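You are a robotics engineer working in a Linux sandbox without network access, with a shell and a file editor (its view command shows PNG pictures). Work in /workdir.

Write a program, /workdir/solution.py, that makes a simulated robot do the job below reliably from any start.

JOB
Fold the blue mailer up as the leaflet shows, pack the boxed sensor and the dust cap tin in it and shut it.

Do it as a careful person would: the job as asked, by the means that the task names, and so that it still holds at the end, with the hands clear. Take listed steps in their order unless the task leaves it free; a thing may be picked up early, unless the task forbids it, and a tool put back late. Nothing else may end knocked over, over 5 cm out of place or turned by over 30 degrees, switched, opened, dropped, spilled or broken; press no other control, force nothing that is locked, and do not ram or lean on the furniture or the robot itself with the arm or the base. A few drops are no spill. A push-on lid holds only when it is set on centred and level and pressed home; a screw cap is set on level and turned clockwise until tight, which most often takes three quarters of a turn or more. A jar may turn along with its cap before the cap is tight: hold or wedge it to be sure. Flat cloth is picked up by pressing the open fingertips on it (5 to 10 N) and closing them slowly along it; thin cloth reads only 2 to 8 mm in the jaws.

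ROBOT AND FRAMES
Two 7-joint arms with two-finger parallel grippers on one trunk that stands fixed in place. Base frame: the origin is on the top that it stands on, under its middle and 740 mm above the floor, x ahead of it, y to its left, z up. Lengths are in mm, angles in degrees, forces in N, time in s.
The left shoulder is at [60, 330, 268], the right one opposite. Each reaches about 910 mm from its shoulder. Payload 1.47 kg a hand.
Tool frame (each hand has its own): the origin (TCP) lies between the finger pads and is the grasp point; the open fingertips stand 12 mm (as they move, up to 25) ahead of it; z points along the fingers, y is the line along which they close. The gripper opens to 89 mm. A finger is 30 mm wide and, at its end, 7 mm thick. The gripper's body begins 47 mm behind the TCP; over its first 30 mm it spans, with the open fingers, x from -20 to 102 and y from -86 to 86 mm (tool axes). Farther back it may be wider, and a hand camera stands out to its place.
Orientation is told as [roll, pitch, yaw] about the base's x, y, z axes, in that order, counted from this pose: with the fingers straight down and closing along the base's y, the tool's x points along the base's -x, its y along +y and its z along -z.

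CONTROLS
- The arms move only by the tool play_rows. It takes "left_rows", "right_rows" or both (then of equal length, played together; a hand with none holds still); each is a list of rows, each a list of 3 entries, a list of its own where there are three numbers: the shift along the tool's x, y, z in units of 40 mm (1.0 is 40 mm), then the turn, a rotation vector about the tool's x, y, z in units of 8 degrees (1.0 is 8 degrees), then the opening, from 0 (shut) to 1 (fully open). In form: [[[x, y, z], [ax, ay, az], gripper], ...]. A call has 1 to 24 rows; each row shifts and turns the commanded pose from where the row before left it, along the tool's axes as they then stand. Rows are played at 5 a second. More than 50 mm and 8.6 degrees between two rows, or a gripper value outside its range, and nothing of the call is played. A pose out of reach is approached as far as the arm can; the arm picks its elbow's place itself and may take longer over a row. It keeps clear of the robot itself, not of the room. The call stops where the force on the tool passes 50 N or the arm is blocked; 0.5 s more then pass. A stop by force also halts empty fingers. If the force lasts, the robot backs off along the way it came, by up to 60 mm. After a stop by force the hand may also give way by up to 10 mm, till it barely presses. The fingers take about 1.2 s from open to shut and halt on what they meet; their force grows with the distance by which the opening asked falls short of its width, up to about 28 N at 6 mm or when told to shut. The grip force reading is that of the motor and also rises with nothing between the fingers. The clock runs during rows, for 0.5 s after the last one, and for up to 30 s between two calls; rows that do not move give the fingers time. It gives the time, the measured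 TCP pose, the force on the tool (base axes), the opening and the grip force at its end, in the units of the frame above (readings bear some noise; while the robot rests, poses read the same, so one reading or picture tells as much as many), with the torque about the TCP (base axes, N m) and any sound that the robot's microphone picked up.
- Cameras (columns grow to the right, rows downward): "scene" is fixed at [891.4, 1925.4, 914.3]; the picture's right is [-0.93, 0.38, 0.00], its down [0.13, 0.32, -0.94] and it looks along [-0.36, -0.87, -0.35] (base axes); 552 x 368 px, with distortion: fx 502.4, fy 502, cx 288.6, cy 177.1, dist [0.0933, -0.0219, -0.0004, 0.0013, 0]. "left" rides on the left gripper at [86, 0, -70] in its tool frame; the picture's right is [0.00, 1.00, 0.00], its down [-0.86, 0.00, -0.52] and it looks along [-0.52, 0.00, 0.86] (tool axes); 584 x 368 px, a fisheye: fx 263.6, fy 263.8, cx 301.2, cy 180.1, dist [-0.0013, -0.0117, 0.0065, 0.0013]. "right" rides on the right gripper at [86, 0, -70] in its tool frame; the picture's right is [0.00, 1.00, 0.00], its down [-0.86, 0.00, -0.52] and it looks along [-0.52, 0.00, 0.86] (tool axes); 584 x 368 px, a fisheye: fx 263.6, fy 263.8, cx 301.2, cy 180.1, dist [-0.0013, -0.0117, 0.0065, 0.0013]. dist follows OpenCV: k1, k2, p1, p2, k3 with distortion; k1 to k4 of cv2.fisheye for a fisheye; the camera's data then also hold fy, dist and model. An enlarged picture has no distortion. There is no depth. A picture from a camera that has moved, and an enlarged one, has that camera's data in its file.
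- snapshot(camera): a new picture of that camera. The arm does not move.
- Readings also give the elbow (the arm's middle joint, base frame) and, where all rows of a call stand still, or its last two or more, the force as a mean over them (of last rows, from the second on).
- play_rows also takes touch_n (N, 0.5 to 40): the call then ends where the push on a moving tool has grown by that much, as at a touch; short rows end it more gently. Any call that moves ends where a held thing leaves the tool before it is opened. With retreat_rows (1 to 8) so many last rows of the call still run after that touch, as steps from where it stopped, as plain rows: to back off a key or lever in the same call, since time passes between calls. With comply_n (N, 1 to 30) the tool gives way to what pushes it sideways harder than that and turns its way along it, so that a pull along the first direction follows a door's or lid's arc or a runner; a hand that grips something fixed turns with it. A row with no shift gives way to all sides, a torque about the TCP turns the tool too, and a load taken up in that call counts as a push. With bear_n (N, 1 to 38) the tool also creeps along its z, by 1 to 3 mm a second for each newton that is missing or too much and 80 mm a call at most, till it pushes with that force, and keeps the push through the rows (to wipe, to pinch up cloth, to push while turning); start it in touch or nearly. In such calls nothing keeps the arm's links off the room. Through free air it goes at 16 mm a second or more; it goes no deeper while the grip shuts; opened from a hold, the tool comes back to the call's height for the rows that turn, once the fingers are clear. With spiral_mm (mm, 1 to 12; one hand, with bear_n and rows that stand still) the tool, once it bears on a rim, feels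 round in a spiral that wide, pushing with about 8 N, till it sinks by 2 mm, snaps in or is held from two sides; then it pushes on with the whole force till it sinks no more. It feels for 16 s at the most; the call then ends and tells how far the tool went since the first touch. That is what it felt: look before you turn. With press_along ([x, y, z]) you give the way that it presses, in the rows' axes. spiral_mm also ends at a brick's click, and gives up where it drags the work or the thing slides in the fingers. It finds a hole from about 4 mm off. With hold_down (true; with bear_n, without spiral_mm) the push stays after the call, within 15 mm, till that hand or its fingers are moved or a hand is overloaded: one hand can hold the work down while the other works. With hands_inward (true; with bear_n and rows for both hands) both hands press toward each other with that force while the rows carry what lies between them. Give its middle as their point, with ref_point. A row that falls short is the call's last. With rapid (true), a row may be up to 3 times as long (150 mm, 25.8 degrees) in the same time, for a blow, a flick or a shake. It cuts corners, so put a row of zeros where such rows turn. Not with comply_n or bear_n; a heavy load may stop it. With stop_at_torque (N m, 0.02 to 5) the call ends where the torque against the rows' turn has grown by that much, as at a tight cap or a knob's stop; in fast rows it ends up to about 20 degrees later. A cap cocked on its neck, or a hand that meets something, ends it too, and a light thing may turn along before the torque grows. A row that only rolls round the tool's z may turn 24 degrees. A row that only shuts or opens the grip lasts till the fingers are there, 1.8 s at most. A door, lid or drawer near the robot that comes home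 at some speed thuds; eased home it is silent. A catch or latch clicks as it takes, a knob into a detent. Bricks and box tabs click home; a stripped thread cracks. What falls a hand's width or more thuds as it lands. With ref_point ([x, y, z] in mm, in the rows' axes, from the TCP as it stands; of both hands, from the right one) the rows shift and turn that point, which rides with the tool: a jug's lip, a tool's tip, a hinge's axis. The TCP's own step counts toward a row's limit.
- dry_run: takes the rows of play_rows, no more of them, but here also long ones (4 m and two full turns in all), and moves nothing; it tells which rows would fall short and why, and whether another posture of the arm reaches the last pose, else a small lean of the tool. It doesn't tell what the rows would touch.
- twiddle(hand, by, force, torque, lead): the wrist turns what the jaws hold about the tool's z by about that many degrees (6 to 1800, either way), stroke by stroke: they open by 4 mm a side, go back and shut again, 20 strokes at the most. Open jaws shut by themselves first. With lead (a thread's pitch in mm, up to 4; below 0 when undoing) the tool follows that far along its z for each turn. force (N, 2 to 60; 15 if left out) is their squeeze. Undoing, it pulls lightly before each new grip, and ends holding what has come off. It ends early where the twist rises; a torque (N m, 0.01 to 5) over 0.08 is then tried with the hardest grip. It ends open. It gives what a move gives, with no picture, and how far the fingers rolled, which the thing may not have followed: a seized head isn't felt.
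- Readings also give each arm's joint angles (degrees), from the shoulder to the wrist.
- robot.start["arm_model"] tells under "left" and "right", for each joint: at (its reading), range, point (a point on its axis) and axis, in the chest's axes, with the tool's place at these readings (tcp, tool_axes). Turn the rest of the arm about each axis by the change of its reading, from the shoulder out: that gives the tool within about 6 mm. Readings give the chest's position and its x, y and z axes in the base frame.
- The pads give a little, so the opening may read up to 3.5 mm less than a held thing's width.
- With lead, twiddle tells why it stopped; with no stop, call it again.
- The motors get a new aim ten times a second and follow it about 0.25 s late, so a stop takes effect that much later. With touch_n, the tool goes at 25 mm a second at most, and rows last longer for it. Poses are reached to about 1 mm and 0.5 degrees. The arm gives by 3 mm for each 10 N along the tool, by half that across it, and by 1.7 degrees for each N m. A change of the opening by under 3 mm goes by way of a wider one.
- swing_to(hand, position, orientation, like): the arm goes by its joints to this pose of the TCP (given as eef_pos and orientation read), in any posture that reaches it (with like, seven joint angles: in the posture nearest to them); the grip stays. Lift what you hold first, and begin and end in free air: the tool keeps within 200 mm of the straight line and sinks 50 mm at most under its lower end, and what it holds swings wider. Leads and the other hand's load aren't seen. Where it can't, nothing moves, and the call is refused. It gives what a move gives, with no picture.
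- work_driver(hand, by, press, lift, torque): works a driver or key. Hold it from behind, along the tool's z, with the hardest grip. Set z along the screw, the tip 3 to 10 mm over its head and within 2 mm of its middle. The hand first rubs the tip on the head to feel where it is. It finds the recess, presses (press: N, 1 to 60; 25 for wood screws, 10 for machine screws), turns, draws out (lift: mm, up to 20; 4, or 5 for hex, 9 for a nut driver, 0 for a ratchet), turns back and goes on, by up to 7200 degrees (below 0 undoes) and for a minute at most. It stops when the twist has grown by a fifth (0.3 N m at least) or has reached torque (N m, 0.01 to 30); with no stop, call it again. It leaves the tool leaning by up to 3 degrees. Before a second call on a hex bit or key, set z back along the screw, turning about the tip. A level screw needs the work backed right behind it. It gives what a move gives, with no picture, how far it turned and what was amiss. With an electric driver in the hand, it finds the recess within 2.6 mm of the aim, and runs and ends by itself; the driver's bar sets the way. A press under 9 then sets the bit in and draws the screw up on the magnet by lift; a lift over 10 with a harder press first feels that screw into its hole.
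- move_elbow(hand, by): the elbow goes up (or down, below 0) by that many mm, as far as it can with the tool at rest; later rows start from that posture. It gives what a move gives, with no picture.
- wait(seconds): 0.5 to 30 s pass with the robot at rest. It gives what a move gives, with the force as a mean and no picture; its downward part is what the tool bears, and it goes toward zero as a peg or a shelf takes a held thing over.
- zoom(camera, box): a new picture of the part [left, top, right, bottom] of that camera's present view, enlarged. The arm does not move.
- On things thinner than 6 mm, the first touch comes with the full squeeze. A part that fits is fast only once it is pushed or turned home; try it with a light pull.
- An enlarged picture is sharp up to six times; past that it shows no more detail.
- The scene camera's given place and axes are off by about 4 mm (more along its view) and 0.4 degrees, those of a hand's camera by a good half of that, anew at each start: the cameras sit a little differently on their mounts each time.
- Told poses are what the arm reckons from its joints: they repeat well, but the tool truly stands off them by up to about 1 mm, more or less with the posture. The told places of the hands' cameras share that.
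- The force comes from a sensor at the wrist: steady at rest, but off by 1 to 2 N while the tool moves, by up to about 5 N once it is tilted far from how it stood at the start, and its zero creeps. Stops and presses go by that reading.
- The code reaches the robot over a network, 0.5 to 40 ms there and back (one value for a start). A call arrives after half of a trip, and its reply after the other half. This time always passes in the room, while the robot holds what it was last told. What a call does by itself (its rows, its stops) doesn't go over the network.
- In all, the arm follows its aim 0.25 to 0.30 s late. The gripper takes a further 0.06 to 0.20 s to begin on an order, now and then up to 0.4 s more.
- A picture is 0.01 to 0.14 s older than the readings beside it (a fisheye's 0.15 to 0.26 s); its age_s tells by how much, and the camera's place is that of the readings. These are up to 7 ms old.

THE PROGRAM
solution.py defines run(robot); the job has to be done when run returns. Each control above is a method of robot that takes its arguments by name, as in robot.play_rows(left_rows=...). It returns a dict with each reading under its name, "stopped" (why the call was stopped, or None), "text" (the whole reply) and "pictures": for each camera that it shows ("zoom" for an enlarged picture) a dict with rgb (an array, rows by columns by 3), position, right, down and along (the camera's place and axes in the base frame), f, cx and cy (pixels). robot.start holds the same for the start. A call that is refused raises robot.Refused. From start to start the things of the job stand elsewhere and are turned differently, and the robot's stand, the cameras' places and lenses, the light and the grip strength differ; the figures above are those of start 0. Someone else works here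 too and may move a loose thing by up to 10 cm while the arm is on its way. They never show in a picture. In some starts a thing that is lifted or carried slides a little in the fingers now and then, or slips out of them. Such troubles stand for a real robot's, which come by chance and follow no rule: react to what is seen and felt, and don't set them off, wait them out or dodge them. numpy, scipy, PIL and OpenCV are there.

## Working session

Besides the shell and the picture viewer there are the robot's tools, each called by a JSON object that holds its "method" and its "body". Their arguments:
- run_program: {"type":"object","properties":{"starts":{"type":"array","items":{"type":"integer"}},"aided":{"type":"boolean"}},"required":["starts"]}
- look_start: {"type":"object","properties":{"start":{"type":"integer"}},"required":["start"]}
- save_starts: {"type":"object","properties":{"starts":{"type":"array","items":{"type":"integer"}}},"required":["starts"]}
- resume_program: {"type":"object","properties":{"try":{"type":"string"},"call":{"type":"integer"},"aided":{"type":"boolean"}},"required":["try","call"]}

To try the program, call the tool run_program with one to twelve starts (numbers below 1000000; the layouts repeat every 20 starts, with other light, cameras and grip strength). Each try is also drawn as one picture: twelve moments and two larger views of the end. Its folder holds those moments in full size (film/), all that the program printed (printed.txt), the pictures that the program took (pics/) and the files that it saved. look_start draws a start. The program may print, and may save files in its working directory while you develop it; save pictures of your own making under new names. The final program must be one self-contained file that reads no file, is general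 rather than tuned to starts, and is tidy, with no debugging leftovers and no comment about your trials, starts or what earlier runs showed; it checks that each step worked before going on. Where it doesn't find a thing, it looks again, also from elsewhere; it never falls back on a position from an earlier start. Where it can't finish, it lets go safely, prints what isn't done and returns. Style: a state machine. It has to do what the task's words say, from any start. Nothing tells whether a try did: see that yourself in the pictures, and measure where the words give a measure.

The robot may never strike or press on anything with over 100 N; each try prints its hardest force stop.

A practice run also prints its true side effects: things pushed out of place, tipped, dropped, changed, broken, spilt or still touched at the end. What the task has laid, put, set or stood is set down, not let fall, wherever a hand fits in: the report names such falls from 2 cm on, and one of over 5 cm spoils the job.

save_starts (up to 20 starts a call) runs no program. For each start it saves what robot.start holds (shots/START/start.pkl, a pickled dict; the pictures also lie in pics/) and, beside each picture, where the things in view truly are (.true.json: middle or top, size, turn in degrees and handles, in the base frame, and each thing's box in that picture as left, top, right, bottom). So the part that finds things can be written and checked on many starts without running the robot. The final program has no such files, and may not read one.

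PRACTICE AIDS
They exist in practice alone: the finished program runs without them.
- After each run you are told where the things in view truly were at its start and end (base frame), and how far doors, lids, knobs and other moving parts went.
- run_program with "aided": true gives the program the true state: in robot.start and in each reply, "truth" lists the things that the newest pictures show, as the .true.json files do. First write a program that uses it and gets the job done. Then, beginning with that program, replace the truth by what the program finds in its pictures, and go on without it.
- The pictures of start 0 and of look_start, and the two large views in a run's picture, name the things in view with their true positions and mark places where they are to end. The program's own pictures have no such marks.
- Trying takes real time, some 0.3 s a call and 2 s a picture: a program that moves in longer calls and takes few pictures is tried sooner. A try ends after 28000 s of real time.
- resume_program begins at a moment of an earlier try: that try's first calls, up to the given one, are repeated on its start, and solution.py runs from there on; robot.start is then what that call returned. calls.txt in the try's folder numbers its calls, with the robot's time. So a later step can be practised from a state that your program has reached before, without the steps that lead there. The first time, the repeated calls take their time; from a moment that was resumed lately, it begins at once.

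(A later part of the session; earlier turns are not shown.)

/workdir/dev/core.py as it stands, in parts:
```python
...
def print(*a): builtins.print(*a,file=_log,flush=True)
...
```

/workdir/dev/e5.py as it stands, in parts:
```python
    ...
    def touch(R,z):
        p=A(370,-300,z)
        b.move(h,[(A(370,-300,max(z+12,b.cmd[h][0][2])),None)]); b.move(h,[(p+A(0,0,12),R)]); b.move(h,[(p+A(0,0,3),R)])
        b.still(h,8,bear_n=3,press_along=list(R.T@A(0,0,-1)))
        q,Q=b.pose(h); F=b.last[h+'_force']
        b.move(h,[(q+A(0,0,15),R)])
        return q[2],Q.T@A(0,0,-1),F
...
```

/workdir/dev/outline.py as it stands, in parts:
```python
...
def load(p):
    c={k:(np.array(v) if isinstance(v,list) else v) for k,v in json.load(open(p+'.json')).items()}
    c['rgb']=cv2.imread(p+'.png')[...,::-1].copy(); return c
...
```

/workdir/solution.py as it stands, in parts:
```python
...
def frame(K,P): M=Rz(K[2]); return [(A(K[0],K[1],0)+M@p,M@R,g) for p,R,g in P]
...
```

View /workdir/pics/v.png

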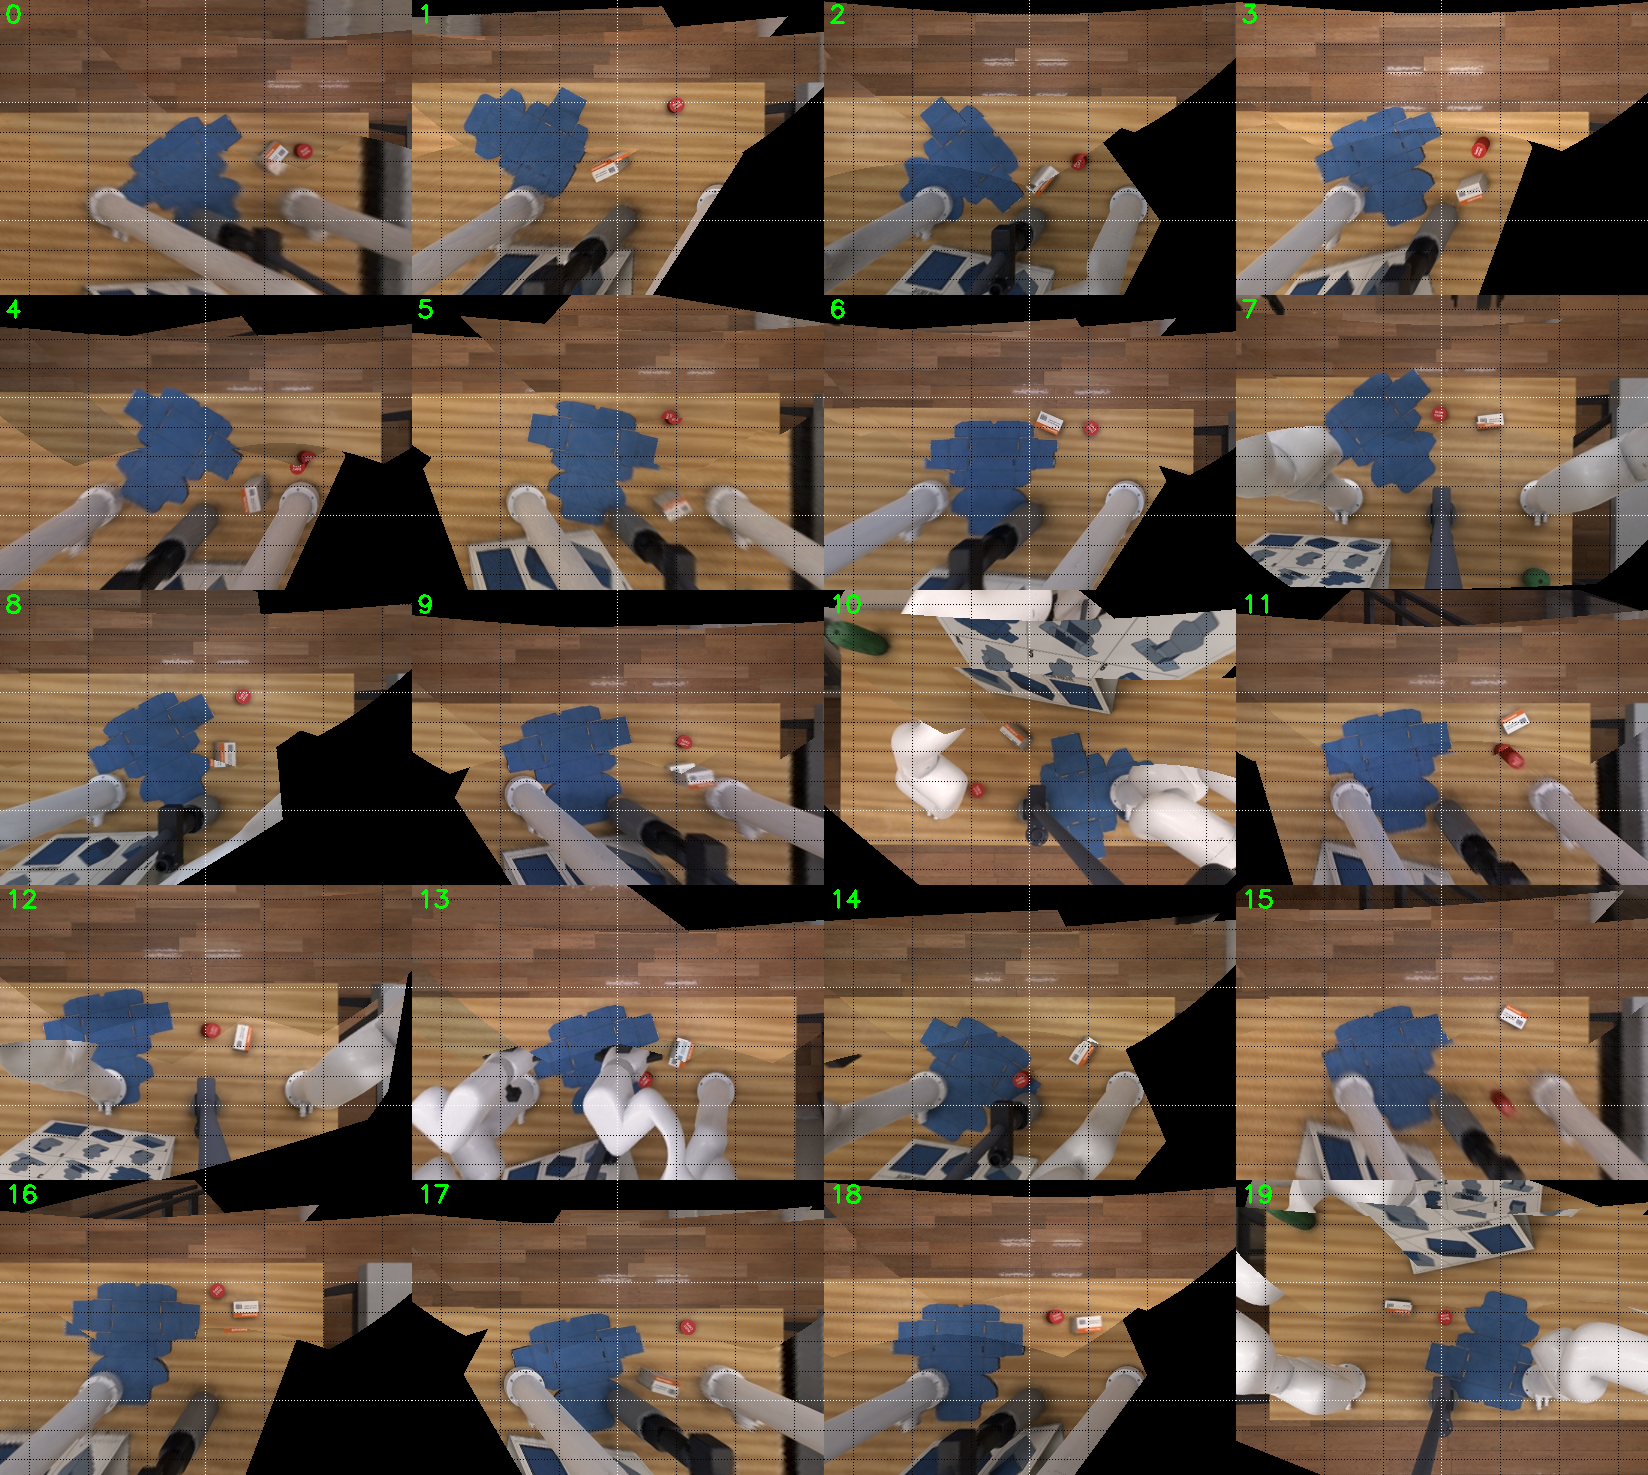

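View /workdir/pics/leaflet.png

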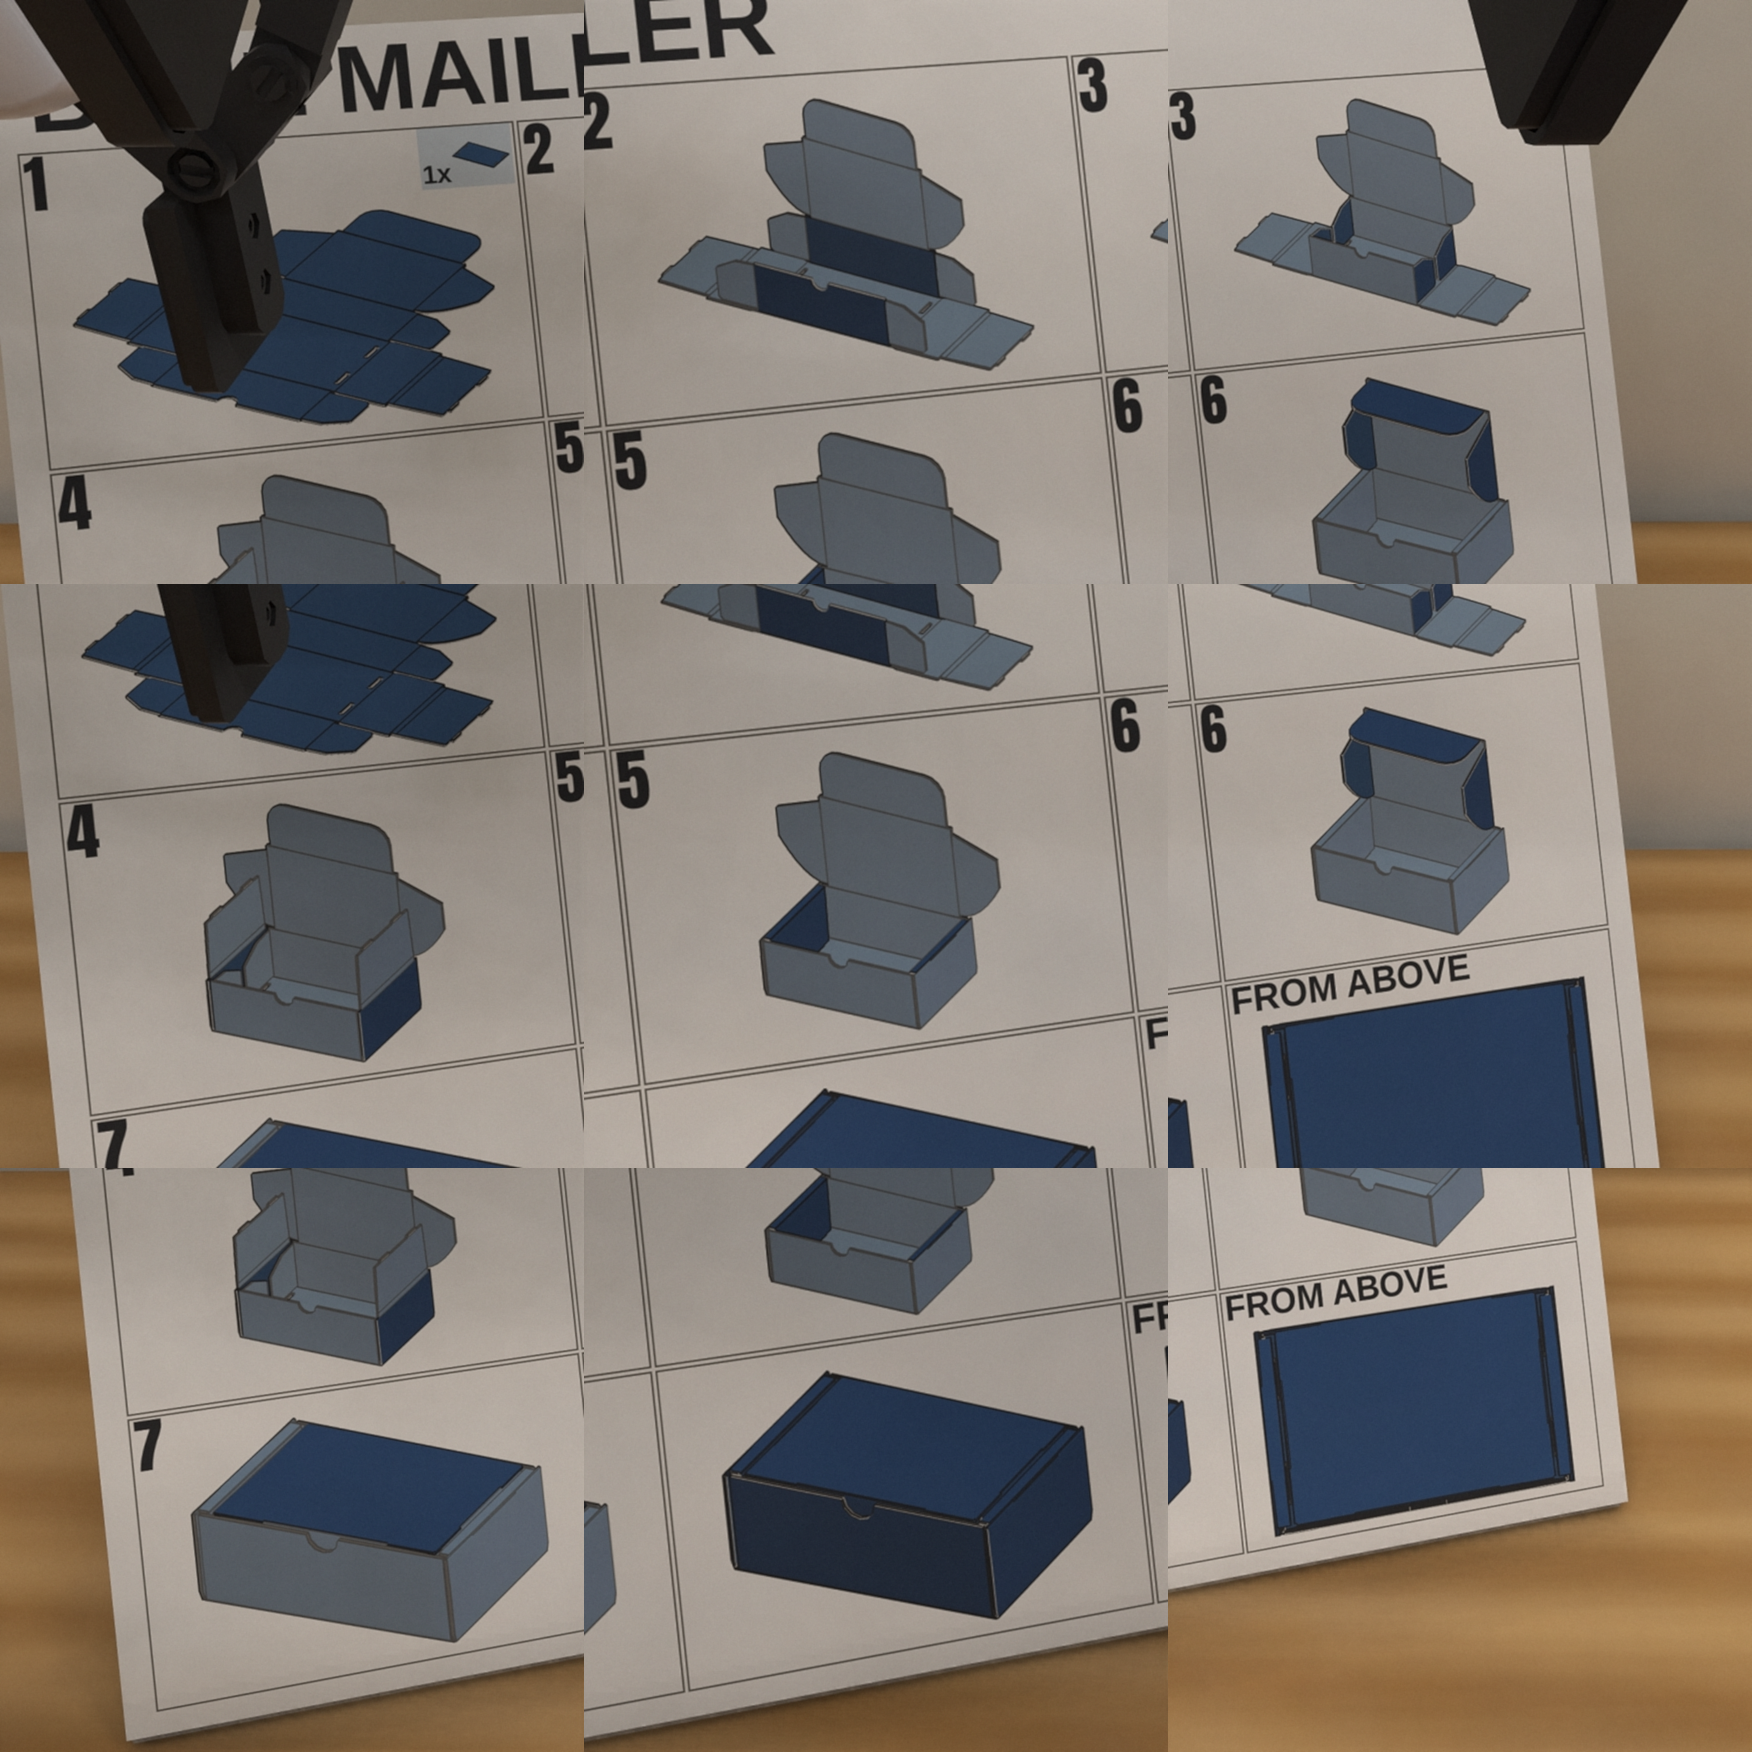

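```bash
cd /workdir && cat > /tmp/a.py <<'E'
import json,glob,pickle,numpy as np
for n in range(20):
    T={}
    for f in glob.glob(f'shots/{n}/pics/*.true.json'):
        d=json.load(open(f)); d=d['things'] if isinstance(d,dict) else d
        for t in d: T[t['name']]=t
    s=pickle.load(open(f'shots/{n}/start.pkl','rb'))
    print(n,np.round(s['arm_model']['left']['point'][0]),np.round(s['arm_model']['right']['point'][0]),s['chest position'],[ (k[:7],T[k].get('size'),T[k].get('tilt')) for k in T if k in('boxed sensor','dust cap tin','blue mailer')],[(k[:8],T[k].get('centre'),T[k].get('yaw')) for k in T if 'leaf' in k])
print([ (k) for k in T]); print(T['blue mailer']); print(T['boxed sensor']); print(T['blue mailer lid'] if 'blue mailer lid' in T else '')
print({k:(v.shape if hasattr(v,'shape') else v) for k,v in s['pictures']['left'].items()})
E
python3 /tmp/a.py | cut -c1-330; ls runs/031* runs/030*/ | head -40; ls runs | tail -3
```

```text
0 [ 60. 330.   0.] [  60. -330.    0.] [-0.0, 0.2, 268.0] [('blue ma', [176.0, 107.0, 3.0], 0), ('boxed s', [80.0, 52.0, 20.0], 0), ('dust ca', [50.0, 50.0, 17.0], 0)] []
1 [ 60. 330.   0.] [  60. -330.    0.] [0.1, 0.1, 268.1] [('blue ma', [176.0, 107.0, 3.0], 0), ('boxed s', [80.0, 52.0, 20.0], 0), ('dust ca', [50.0, 50.0, 17.0], 0)] []
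2 [ 60. 330.   0.] [  60. -330.    0.] [-0.1, -0.1, 267.9] [('blue ma', [176.0, 107.0, 3.0], 0), ('boxed s', [80.0, 52.0, 20.0], 0), ('dust ca', [50.0, 50.0, 17.0], 0)] []
3 [ 60. 330.   0.] [  60. -330.    0.] [0.1, 0.1, 268.0] [('blue ma', [176.0, 107.0, 3.0], 0), ('boxed s', [80.0, 52.0, 20.0], 0), ('dust ca', [50.0, 50.0, 17.0], 0)] []
4 [ 60. 330.   0.] [  60. -330.    0.] [-0.3, 0.0, 267.9] [('blue ma', [176.0, 107.0, 3.0], 0), ('boxed s', [80.0, 52.0, 20.0], 0), ('dust ca', [50.0, 50.0, 17.0], 0)] []
5 [ 60. 330.   0.] [  60. -330.    0.] [0.1, 0.2, 267.8] [('blue ma', [176.0, 107.0, 3.0], 0), ('boxed s', [80.0, 52.0, 20.0], 0), ('dust ca', [50.0, 50.0, 17.0], 0)] []
6 [ 60. 330.   0.] [  60. -330.    0.] [-0.0, 0.0, 267.9] [('blue ma', [176.0, 107.0, 3.0], 0), ('boxed s', [80.0, 52.0, 20.0], 0), ('dust ca', [50.0, 50.0, 17.0], 0)] []
7 [ 60. 330.   0.] [  60. -330.    0.] [0.3, 0.0, 268.1] [('blue ma', [176.0, 107.0, 3.0], 0), ('boxed s', [80.0, 52.0, 20.0], 0), ('dust ca', [50.0, 50.0, 17.0], 0)] []
8 [ 60. 330.   0.] [  60. -330.    0.] [0.1, -0.1, 267.8] [('blue ma', [176.0, 107.0, 3.0], 0), ('boxed s', [80.0, 52.0, 20.0], 0), ('dust ca', [50.0, 50.0, 17.0], 0)] []
9 [ 60. 330.   0.] [  60. -330.    0.] [-0.2, 0.0, 267.9] [('blue ma', [176.0, 107.0, 3.0], 0), ('boxed s', [80.0, 52.0, 20.0], 0), ('dust ca', [50.0, 50.0, 17.0], 0)] []
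10 [ 60. 330.   0.] [  60. -330.    0.] [0.1, -0.0, 268.0] [('blue ma', [176.0, 107.0, 3.0], 0), ('boxed s', [80.0, 52.0, 20.0], 0), ('dust ca', [50.0, 50.0, 17.0], 0)] [('leaflet', [459.0, -83.0, 133.0], -101.0)]
11 [ 60. 330.   0.] [  60. -330.    0.] [0.1, -0.1, 268.0] [('blue ma', [176.0, 107.0, 3.0], 0), ('boxed s', [80.0, 52.0, 20.0], 0), ('dust ca', [50.0, 50.0, 17.0], 0)] []
12 [ 60. 330.   0.] [  60. -330.    0.] [-0.1, 0.0, 268.1] [('blue ma', [176.0, 107.0, 3.0], 0), ('boxed s', [80.0, 52.0, 20.0], 0), ('dust ca', [50.0, 50.0, 17.0], 0)] []
13 [ 60. 330.   0.] [  60. -330.    0.] [-0.1, -0.1, 267.9] [('blue ma', [176.0, 107.0, 3.0], 0), ('boxed s', [80.0, 52.0, 20.0], 0), ('dust ca', [50.0, 50.0, 17.0], 5)] []
14 [ 60. 330.   0.] [  60. -330.    0.] [0.1, -0.0, 268.0] [('blue ma', [176.0, 107.0, 3.0], 0), ('boxed s', [80.0, 52.0, 20.0], 0), ('dust ca', [50.0, 50.0, 17.0], 0)] []
15 [ 60. 330.   0.] [  60. -330.    0.] [-0.1, 0.1, 268.2] [('blue ma', [176.0, 107.0, 3.0], 0), ('boxed s', [80.0, 52.0, 20.0], 0), ('dust ca', [50.0, 50.0, 17.0], 0)] []
16 [ 60. 330.   0.] [  60. -330.    0.] [0.1, -0.1, 268.0] [('blue ma', [176.0, 107.0, 3.0], 0), ('boxed s', [80.0, 52.0, 20.0], 0), ('dust ca', [50.0, 50.0, 17.0], 0)] []
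17 [ 60. 330.   0.] [  60. -330.    0.] [0.1, -0.0, 268.0] [('blue ma', [176.0, 107.0, 3.0], 0), ('boxed s', [80.0, 52.0, 20.0], 0), ('dust ca', [50.0, 50.0, 17.0], 0)] []
18 [ 60. 330.   0.] [  60. -330.    0.] [0.1, -0.0, 268.1] [('blue ma', [176.0, 107.0, 3.0], 0), ('boxed s', [80.0, 52.0, 20.0], 0), ('dust ca', [50.0, 50.0, 17.0], 0)] []
19 [ 60. 330.   0.] [  60. -330.    0.] [0.0, -0.1, 268.0] [('blue ma', [176.0, 107.0, 3.0], 0), ('boxed s', [80.0, 52.0, 20.0], 0), ('dust ca', [50.0, 50.0, 17.0], 0)] [('leaflet', [567.0, -88.0, 133.0], -78.0)]
['blue mailer', 'boxed sensor', 'blue mailer inside', 'dust cap tin', 'leaflet', 'blue mailer left lid wing', 'blue mailer tuck flap', 'blue mailer left back ear', 'blue mailer right lid wing', 'blue mailer left inner wall', 'blue mailer left wall top', 'blue mailer lid', 'blue mailer left outer wall', 'blue mailer right back ea
{'name': 'blue mailer', 'centre': [97.0, -155.0, 2.0], 'size': [176.0, 107.0, 3.0], 'yaw': -104.0, 'tilt': 0, 'foot_top_z': [0.0, 3.0], 'box': [158, -102, 179, -91]}
{'name': 'boxed sensor', 'centre': [315.0, 148.0, 10.0], 'size': [80.0, 52.0, 20.0], 'yaw': 85.0, 'tilt': 0, 'foot_top_z': [0.0, 20.0], 'box': [331, -38, 423, 25]}
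{'name': 'blue mailer lid', 'centre': [258.0, -196.0, 2.0], 'moves': 'turns', 'axis': [-0.25, -0.97, 0.0], 'pivot': [208.0, -183.0, 2.0], 'now': -0.0, 'shut_open': [90.0, 0.0], 'box': [30, -88, 182, 64]}
{'position': (3,), 'right': (3,), 'down': (3,), 'along': (3,), 'f': 263.6, 'cx': 301.2, 'cy': 180.1, 'fy': 263.8, 'dist': (4,), 'model': 'fisheye', 'age_s': 0.166, 'rgb': (368, 584, 3)}
runs/030_start0/:
calls.txt
film
film.png
log.txt
pics
printed.txt
sheet.png
solution.py

runs/031_start0:
calls.txt
film
film.png
log.txt
pics
printed.txt
sheet.png
solution.py
029_start0
030_start0
031_start0
```

View /workdir/pics/o.png

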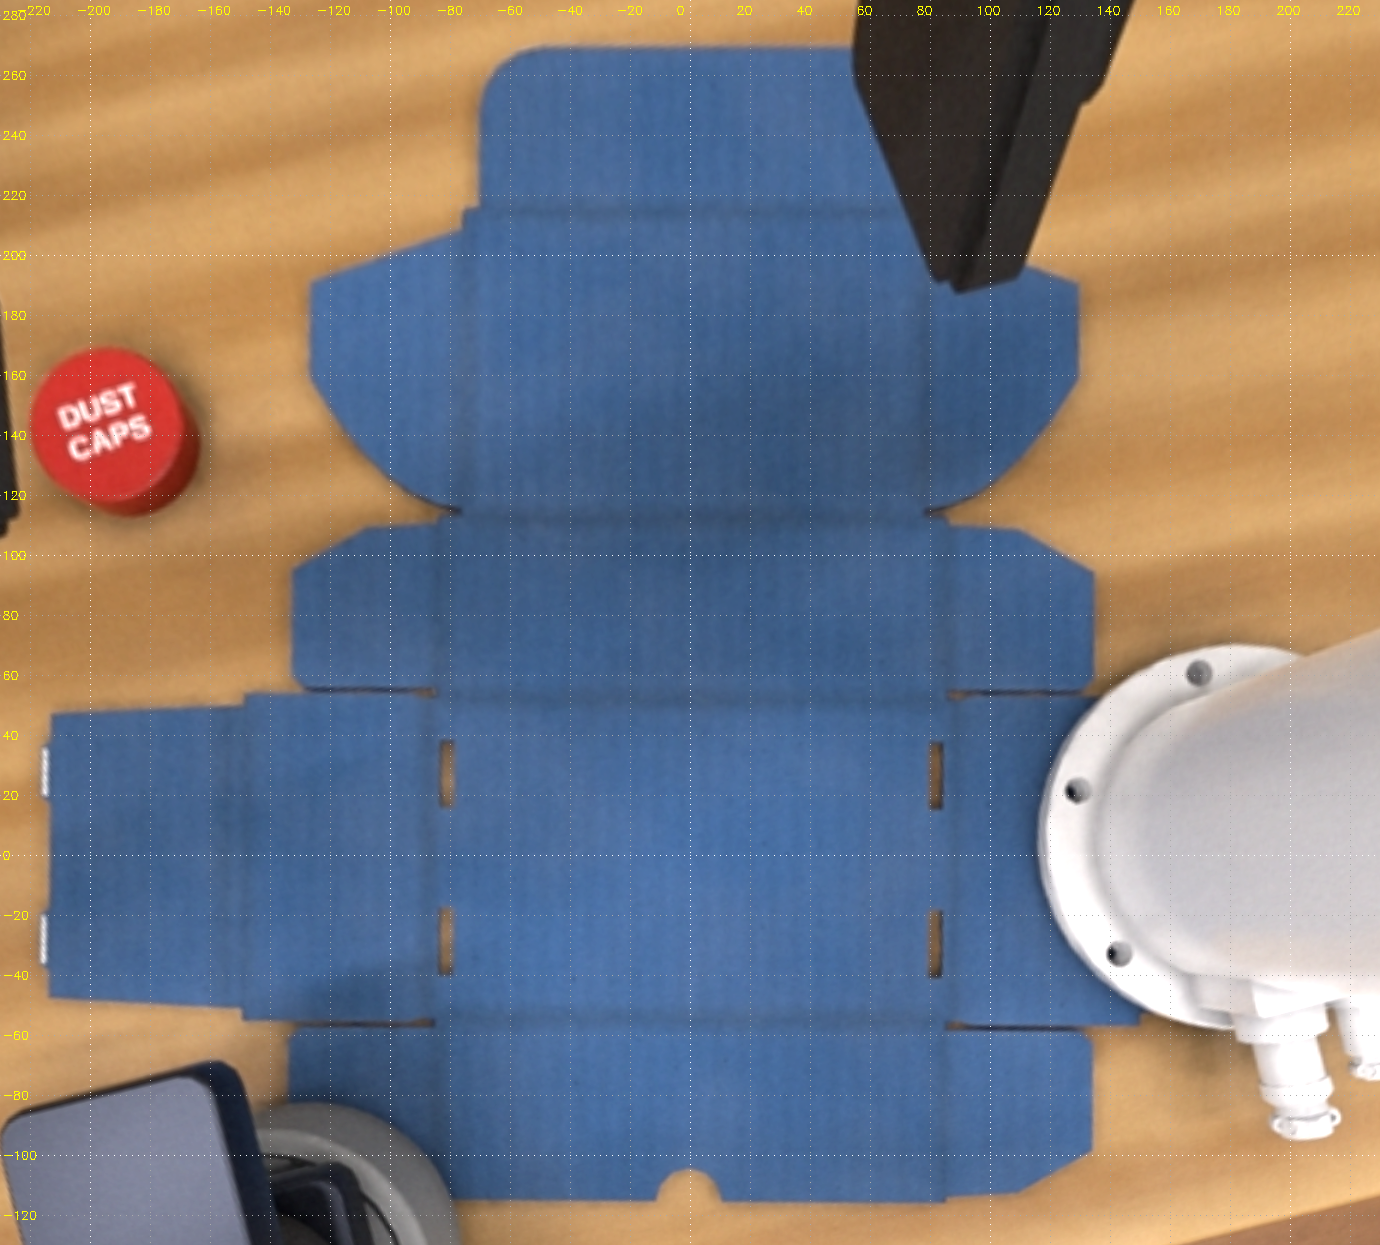

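```bash
mkdir -p /workdir/src && cd /workdir/src && cat > a_geom.py <<'E'
"""Folds the blue mailer as its leaflet shows, packs the sensor and the tin, and shuts it.

Lengths are in mm and angles in degrees. The mailer's own frame has its origin under the middle
of the floor, y toward the lid and z up. A "place" is [x, y, yaw] in the base frame.
"""
from collections import namedtuple

import cv2
import numpy as np
from scipy.spatial.transform import Rotation


# ---------------------------------------------------------------- geometry

def vec(*values):
    return np.array(values, float)


def unit(v):
    return np.asarray(v, float) / np.linalg.norm(v)


def sin(angle):
    return np.sin(np.radians(angle))


def cos(angle):
    return np.cos(np.radians(angle))


def wrap(angle, period=360):
    return (angle + period / 2) % period - period / 2


def rot_x(angle):
    c, s = cos(angle), sin(angle)
    return np.array([[1, 0, 0], [0, c, -s], [0, s, c]])


def rot_y(angle):
    c, s = cos(angle), sin(angle)
    return np.array([[c, 0, s], [0, 1, 0], [-s, 0, c]])


def rot_z(angle):
    c, s = cos(angle), sin(angle)
    return np.array([[c, -s, 0], [s, c, 0], [0, 0, 1]])


def turn_matrix(rotvec):
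    return Rotation.from_rotvec(rotvec, degrees=True).as_matrix()


def turn_vector(matrix):
    return Rotation.from_matrix(matrix).as_rotvec(degrees=True)


def distance_to_segment(points, a, b):
    along = b - a
    t = np.clip(((points - a) * along).sum(-1) / ((along * along).sum(-1) + 1e-9), 0, 1)
    return np.linalg.norm(points - a - t[..., None] * along, axis=-1)


def to_base(place, points):
    return np.asarray(points, float) @ rot_z(place[2]).T + vec(place[0], place[1], 0)


def to_local(place, points):
    return (np.asarray(points, float) - vec(place[0], place[1], 0)) @ rot_z(place[2])


UP, FRONT, BACK = vec(0, 0, 1), vec(0, -1, 0), vec(0, 1, 0)
TOOL_ZERO = np.diag([-1.0, 1.0, -1.0])
FULL_GAP = 88.8
CAMERA_SEAT = vec(86, 0, -70)

# tip is the point midway between the ends of the fingers, rot the tool's axes, gap the opening.
Pose = namedtuple("Pose", "tip rot gap")


def finger_length(gap):
    """How far the fingertips stand ahead of the TCP at this opening."""
    return np.sqrt(55.0 ** 2 - (gap / 2 - 9.0) ** 2) - 29.7


def tcp_of(pose):
    return pose.tip - pose.rot[:, 2] * finger_length(pose.gap)


def tool_axes(fingers, camera):
    z = unit(fingers)
    x = unit(camera - z * np.dot(camera, z))
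    return np.column_stack([x, np.cross(z, x), z])


def upright(camera):
    return tool_axes(-UP, camera)


def shifted(pose, by):
    return pose._replace(tip=pose.tip + np.asarray(by, float))


def at_height(pose, z):
    return pose._replace(tip=vec(pose.tip[0], pose.tip[1], z))


def opened(pose, gap):
    return pose._replace(gap=gap)


def swung(pose, rot, about):
    return Pose(about + rot @ (pose.tip - about), rot @ pose.rot, pose.gap)


def placed(place, path):
    """A path given in a thing's own frame, in the base frame."""
    return [Pose(to_base(place, p.tip), rot_z(place[2]) @ p.rot, p.gap) for p in path]


def subdivided(path, step, turn):
    """The poses after the first one, with others put in so that no step is longer than given."""
    poses = []
    for a, b in zip(path, path[1:]):
        spin = turn_vector(a.rot.T @ b.rot)
        size = max(np.linalg.norm(b.tip - a.tip) / step, np.linalg.norm(spin) / turn,
                   abs(b.gap - a.gap) / 12)
        count = max(1, int(np.ceil(size - 1e-6)))
        for t in np.arange(1, count) / count:
            poses.append(Pose(a.tip + (b.tip - a.tip) * t, a.rot @ turn_matrix(spin * t),
                              a.gap + (b.gap - a.gap) * t))
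        poses.append(b)
    return poses


class Trouble(Exception):
    """A step did not work."""


E
cat > b_arm.py <<'E'
# ---------------------------------------------------------------- arms

# The trunk's post between the arms, as capsules: two ends and a radius.
POST = [(vec(0, 0, 0), vec(0, 0, 60), 47), (vec(-10, 0, 110), vec(-60, 0, 110), 55),
        (vec(-40, 0, 100), vec(-200, 0, 900), 20)]
WRIST = 247
LINK_RADII = vec(62, 62, 58, 52, 52, 55, 52, 50, 50, 50, 48, 52)
HAND_RADII = np.r_[LINK_RADII[-4:], 24, 20, 20, 14, 14]


class Kinematics:
    """One arm's joints. Every method works on a stack of postures."""

    def __init__(self, start, side):
        model = start["arm_model"][side]
        chest, origin = np.array(start["chest axes"]).T, np.array(start["chest position"])
        self.zero, self.limits = np.array(model["at"]), np.array(model["range"])
        self.points = np.array(model["point"]) @ chest.T + origin
        self.axes = np.array([unit(chest @ axis) for axis in model["axis"]])
        self.tcp = chest @ model["tcp"] + origin
        self.rot = chest @ Rotation.from_matrix(np.array(model["tool_axes"]).T).as_matrix()
        self.skews = np.array([np.cross(np.eye(3), axis) for axis in self.axes])
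        self.foot = self.points[0] * vec(1, 1, 0)

    def forward(self, q):
        """The TCP, the tool's axes, and each joint's point and axis."""
        angle = (q - self.zero)[:, :, None, None]
        turns = np.eye(3) + sin(angle) * self.skews + (1 - cos(angle)) * (self.skews @ self.skews)
        rot, shift = np.tile(np.eye(3), (len(q), 1, 1)), np.zeros((len(q), 3))
        points, axes = np.empty((2, len(q), 7, 3))
        for i in range(7):
            points[:, i], axes[:, i] = rot @ self.points[i] + shift, rot @ self.axes[i]
            rot = rot @ turns[:, i]
            shift = points[:, i] - rot @ self.points[i]
        return rot @ self.tcp + shift, rot @ self.rot, points, axes

    def solve(self, pose, q, rounds):
        """The postures at this pose that lie nearest to q, and which of them reach it."""
        goal = tcp_of(pose)
        for _ in range(rounds):
            tcp, rot, points, axes = self.forward(q)
            spin = Rotation.from_matrix(pose.rot @ rot.transpose(0, 2, 1)).as_rotvec()
            error = np.hstack([(goal - tcp) / 300, spin])
            size = np.linalg.norm(error, axis=1)
            if size.max() < 5e-4:
                break
            columns = np.concatenate([np.cross(axes, tcp[:, None] - points) / 300, axes], 2)
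            damping = (1e-4 + 0.03 * np.minimum(size, 1))[:, None, None] * np.eye(6)
            push = np.linalg.solve(columns.transpose(0, 2, 1) @ columns + damping, error[..., None])
            step = np.degrees(columns @ push)[..., 0]
            step *= np.minimum(1, 30 / (abs(step).max(1, keepdims=True) + 1e-9))
            q = np.clip(q + step, *self.limits.T)
        return q, size < 5e-3

    def links(self, q):
        """The middles of balls with LINK_RADII that fill the arm, from its foot to the gripper."""
        tcp, rot, p, _ = self.forward(q)
        chain = [self.foot + UP * z + 0 * tcp for z in (50, 160, 268)]
        chain += [(p[:, 1] + p[:, 3]) / 2, p[:, 2], p[:, 3], (p[:, 3] + p[:, 4]) / 2, p[:, 4]]
        return np.stack(chain + [tcp - rot[:, :, 2] * d for d in (WRIST, 195, 145, 90)], 1)

    def room(self, q):
        """The least margin to the joints' ends, the arm's own column, the post and the table."""
        joints = np.minimum(q - self.limits[:, 0], self.limits[:, 1] - q) * vec(1, 1, 1, 2, 1, 1, 1)
        balls = self.links(q)
        outer = balls[:, 7:]
        column = distance_to_segment(outer, self.foot, self.foot + UP * 288) - 95
        upper_arm = distance_to_segment(outer, balls[:, 2:3], balls[:, 4:5]) - 95
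        post = [distance_to_segment(balls[:, 5:9], a, b) - r - 45 for a, b, r in POST]
        table = balls[:, 5:9, 2] - vec(70, 55, 45, 45)
        return np.hstack([joints, column, upper_arm, table] + post).min(1)


def hand_balls(pose):
    """The middles of balls with HAND_RADII that fill the wrist, camera, knuckles and fingers."""
    knuckle, pad, end = 33 + 0.38 * pose.gap, pose.gap / 2 + 3, finger_length(pose.gap) - 14
    local = [(0, 0, -d) for d in (WRIST, 195, 145, 90)]
    local += [(93, 0, -82), (0, knuckle, -52), (0, -knuckle, -52), (0, pad, end), (0, -pad, end)]
    return tcp_of(pose) + np.array(local) @ pose.rot.T


def gap_between(balls, radii, others, other_radii):
    distance = np.linalg.norm(balls[..., :, None, :] - others, axis=-1)
    return (distance - radii[:, None] - other_radii).min((-1, -2))


Plan = namedtuple("Plan", "score postures")


class Hand:
    """Moves one gripper along paths of poses, and plans postures that reach them."""

    GOOD_SCORE = 6

    def __init__(self, session, side):
        self.session, self.side = session, side
        self.sign = 1 if side == "left" else -1
        self.arm = Kinematics(session.reading, side)
        self.other = None
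        self.gap = min(FULL_GAP, float(self.read("finger_gap")))
        self.mount_error = np.zeros(6)
        self.take_readings()

    def read(self, name):
        return np.array(self.session.reading[f"{self.side}_{name}"], float)

    @property
    def measured(self):
        rot = Rotation.from_euler("xyz", self.read("orientation"), degrees=True).as_matrix() @ TOOL_ZERO
        gap = min(FULL_GAP, float(self.read("finger_gap")))
        return Pose(self.read("eef_pos") + rot[:, 2] * finger_length(gap), rot, gap)

    @property
    def pose(self):
        """The pose that the hand was last told."""
        return Pose(self.tcp + self.rot[:, 2] * finger_length(self.gap), self.rot, self.gap)

    @property
    def posture(self):
        return self.read("joint angles")[None]

    def take_readings(self):
        """Takes the measured pose for the commanded one; true while nothing pushes the hand."""
        self.tcp, self.rot = self.read("eef_pos"), self.measured.rot

    def play(self, rows, **options):
        reply = self.session.call("play_rows", **{f"{self.side}_rows": rows}, **options)
        if reply["stopped"] or "bear_n" in options or "out of reach" in reply["text"]:
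            self.take_readings()
        return reply

    def row_to(self, pose, last_gap):
        # A very small change of the opening goes by way of a wider one, so it is put off.
        if pose.gap == last_gap or min(abs(pose.gap - self.gap), abs(pose.gap - last_gap)) >= 4:
            self.gap = pose.gap
        tcp = tcp_of(opened(pose, self.gap))
        row = [(self.rot.T @ (tcp - self.tcp) / 40).tolist(),
               (turn_vector(self.rot.T @ pose.rot) / 8).tolist(), float(self.gap / FULL_GAP)]
        self.tcp, self.rot = tcp, pose.rot
        return row

    def move(self, path, step=35, turn=7, rest=0, **options):
        """Goes along the path, then rests for some rows. True if it ended at a touch."""
        path = list(path)
        for _ in range(6):
            poses = subdivided([self.pose] + path, step, turn) + path[-1:] * rest
            for first in range(0, len(poses), 24):
                rows = [self.row_to(pose, path[-1].gap) for pose in poses[first:first + 24]]
                why = self.play(rows, **options)["stopped"]
                if why:
                    break
            if not why:
                return False
            if "held thing left" not in why:
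                if "touch_n" in options:
                    return True
                raise Trouble(f"the {self.side} hand was stopped: {why}")
            row = re.search(r"row (\d+)", why)
            path, rest = poses[first + (int(row.group(1)) - 1 if row else 0):] or path[-1:], 0
        raise Trouble(f"the {self.side} hand keeps being stopped")

    def grip(self, gap, rest=2):
        self.move([opened(self.pose, gap)], rest=rest)

    def press_down(self, force, rows=7, hold=False):
        options = {"hold_down": True} if hold else {}
        still = [[0, 0, 0], [0, 0, 0], float(self.gap / FULL_GAP)]
        self.play([still] * rows, bear_n=force, press_along=(self.rot.T @ -UP).tolist(), **options)

    def plan(self, path, beside=None):
        """The best way to follow the path, with the other arm at the posture `beside` if given."""
        poses = path[:1] + subdivided([opened(p, 0) if i else p for i, p in enumerate(path)], 70, 14)
        wrist = tcp_of(path[0]) - path[0].rot[:, 2] * WRIST - self.arm.foot
        heading = -np.degrees(np.arctan2(wrist[1], wrist[0]))
        seeds = [(heading - 0.7 * elbow, -20, elbow, 140, 0, 60, roll)
                 for elbow in (-60, -30, 0, 30, 60) for roll in (-120, 0, 120)]
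        q, reached = self.arm.solve(path[0], np.array(seeds, float), 30)
        q = q[reached]
        score = np.full(len(q), min(25, min(self.hand_room(pose) for pose in path)), float)
        trail = np.empty((len(q), 0, 7))
        others = None if beside is None else self.other.arm.links(beside).reshape(-1, 3)
        for pose in poses:
            if not len(q):
                break
            after, reached = self.arm.solve(pose, q, 10)
            score = np.minimum(score, self.arm.room(after))
            if others is not None:
                radii = np.tile(LINK_RADII, len(beside))
                gap = gap_between(self.arm.links(after)[:, :-2], LINK_RADII[:-2], others, radii)
                score = np.minimum(score, gap)
            keep = reached & (abs(after - q).max(1) < 50) & (score > -10)
            trail = np.concatenate([trail, after[:, None]], 1)[keep]
            q, score = after[keep], score[keep]
        if not len(q):
            return Plan(-99, None)
        score -= 0.05 * abs(trail[:, 0, 2]) + 0.1 * np.maximum(abs(trail[..., 4]).max(1) - 90, 0)
        best = np.argmax(score - 0.01 * abs(trail[:, 0] - self.posture).max(1))
        return Plan(score[best], trail[best])

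    def hand_room(self, pose):
        columns = [(hand.arm.foot, hand.arm.foot + UP * 288, 60) for hand in (self, self.other)]
        balls = hand_balls(pose)[3:]
        return 8 + min((distance_to_segment(balls, a, b) - r - HAND_RADII[3:]).min()
                       for a, b, r in POST + columns)

    def swing(self, pose, posture):
        orientation = Rotation.from_matrix(pose.rot @ TOOL_ZERO).as_euler("xyz", degrees=True)
        reply = self.session.call("swing_to", hand=self.side, like=posture.tolist(),
                                  position=tcp_of(opened(pose, self.gap)).tolist(),
                                  orientation=orientation.tolist())
        self.take_readings()
        if reply["stopped"]:
            raise Trouble(f"the {self.side} hand was stopped: {reply['stopped']}")

    def travel(self, path, height):
        """Goes over `height` to the start of the path, in a posture that reaches all of it."""
        above = at_height(path[0], max(height, path[0].tip[2]))
        plan = self.plan([above] + list(path), self.other.posture)
        if plan.postures is None:
            raise Trouble(f"the {self.side} hand cannot reach its work")
        self.take_readings()
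        if self.pose.tip[2] < height - 5:
            self.move([at_height(self.pose, height)], step=48)
        try:
            self.swing(above, plan.postures[0])
        except self.session.robot.Refused:
            self.detour(above, plan.postures[0], height)
        if np.linalg.norm(path[0].tip - self.pose.tip) > 0.5 or path[0].gap != self.gap:
            self.move(path[:1], step=48)

    def detour(self, goal, posture, height):
        """Reaches the goal in short swings through postures that lie between."""
        between = self.posture + (posture - self.posture) * np.array([[0.25], [0.5], [0.75]])
        tcps, rots, _, _ = self.arm.forward(between)
        for q, tcp, rot in zip(between, tcps, rots):
            tip = tcp + rot[:, 2] * finger_length(self.gap)
            try:
                self.swing(Pose(vec(tip[0], tip[1], max(tip[2], height)), rot, self.gap), q)
            except self.session.robot.Refused:
                continue
        self.swing(goal, posture)


class Session:
    """The robot, its newest readings and the clicks that it has heard."""

    def __init__(self, robot):
        self.robot, self.reading, self.clicks = robot, robot.start, 0

    def call(self, control, **arguments):
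        reply = getattr(self.robot, control)(**arguments)
        if "left_eef_pos" in reply:
            self.reading = reply
        heard = re.search(r"heard:(.*)", reply.get("text", ""))
        self.clicks += heard.group(1).count("click") if heard else 0
        return reply

    def wait(self, seconds):
        self.call("wait", seconds=seconds)


E
sed -i 's/^from collections import namedtuple/import re\nfrom collections import namedtuple/' a_geom.py
cat > x1.py <<'E'
import pickle,time
def eye_pose(target,azimuth,tilt,dist,gap=FULL_GAP):
    out=vec(cos(azimuth),sin(azimuth),0); eye=vec(*target)+dist*(out*sin(tilt)+UP*cos(tilt))
    lean=tilt-22
    rot=tool_axes(-UP*cos(lean)-out*sin(lean),out)
    return Pose(eye-rot@CAMERA_SEAT+rot[:,2]*finger_length(gap),rot,gap)
def run(robot):
    s=Session(robot); L,R=Hand(s,'left'),Hand(s,'right'); L.other,R.other=R,L; out=[]; T={}
    log=open('log.txt','w'); P=lambda *a:print(*a,file=log,flush=True); t0=time.time()
    def snap(h,tag):
        s.wait(0.5); r=s.call('snapshot',camera=h.side); tr=r['truth']; tr=tr.get('things',tr) if isinstance(tr,dict) else tr
        for t in tr: T[t['name']]=t
        out.append((tag,h.side,r['pictures'][h.side],h.measured.rot,h.measured.tip)); P(tag,h.side,s.reading['t'],round(time.time()-t0),h.posture.round(),list(r))
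    for h in (R,L):
        h.travel([Pose(vec(330,260*h.sign,350),upright((1,0,0)),FULL_GAP)],0); snap(h,'survey')
    m=T['blue mailer']; c=to_base((*m['centre'][:2],m['yaw']),(0,40,0))
    for h in (R,L):
        ok=[a for a in range(-150,151,30) if h.plan([eye_pose(c,a,15,340)],h.other.posture).score>8]; P(h.side,ok)
        if ok:
            for a in (min(ok,key=lambda a:abs(a+60)),min(ok,key=lambda a:abs(a-60))):
                try: h.travel([eye_pose(c,a,15,340)],0); snap(h,f'az{a}')
                except Exception as e: P('fail',e)
        h.travel([Pose(vec(330,330*h.sign,350),upright((1,0,0)),FULL_GAP)],0)
    pickle.dump((out,T),open('views.pkl','wb')); P('end',s.reading['t'],time.time()-t0,t0)
E
cat a_geom.py b_arm.py x1.py > ../solution.py; cd ..; python3 -m py_compile solution.py
```

```text
(no output)
```

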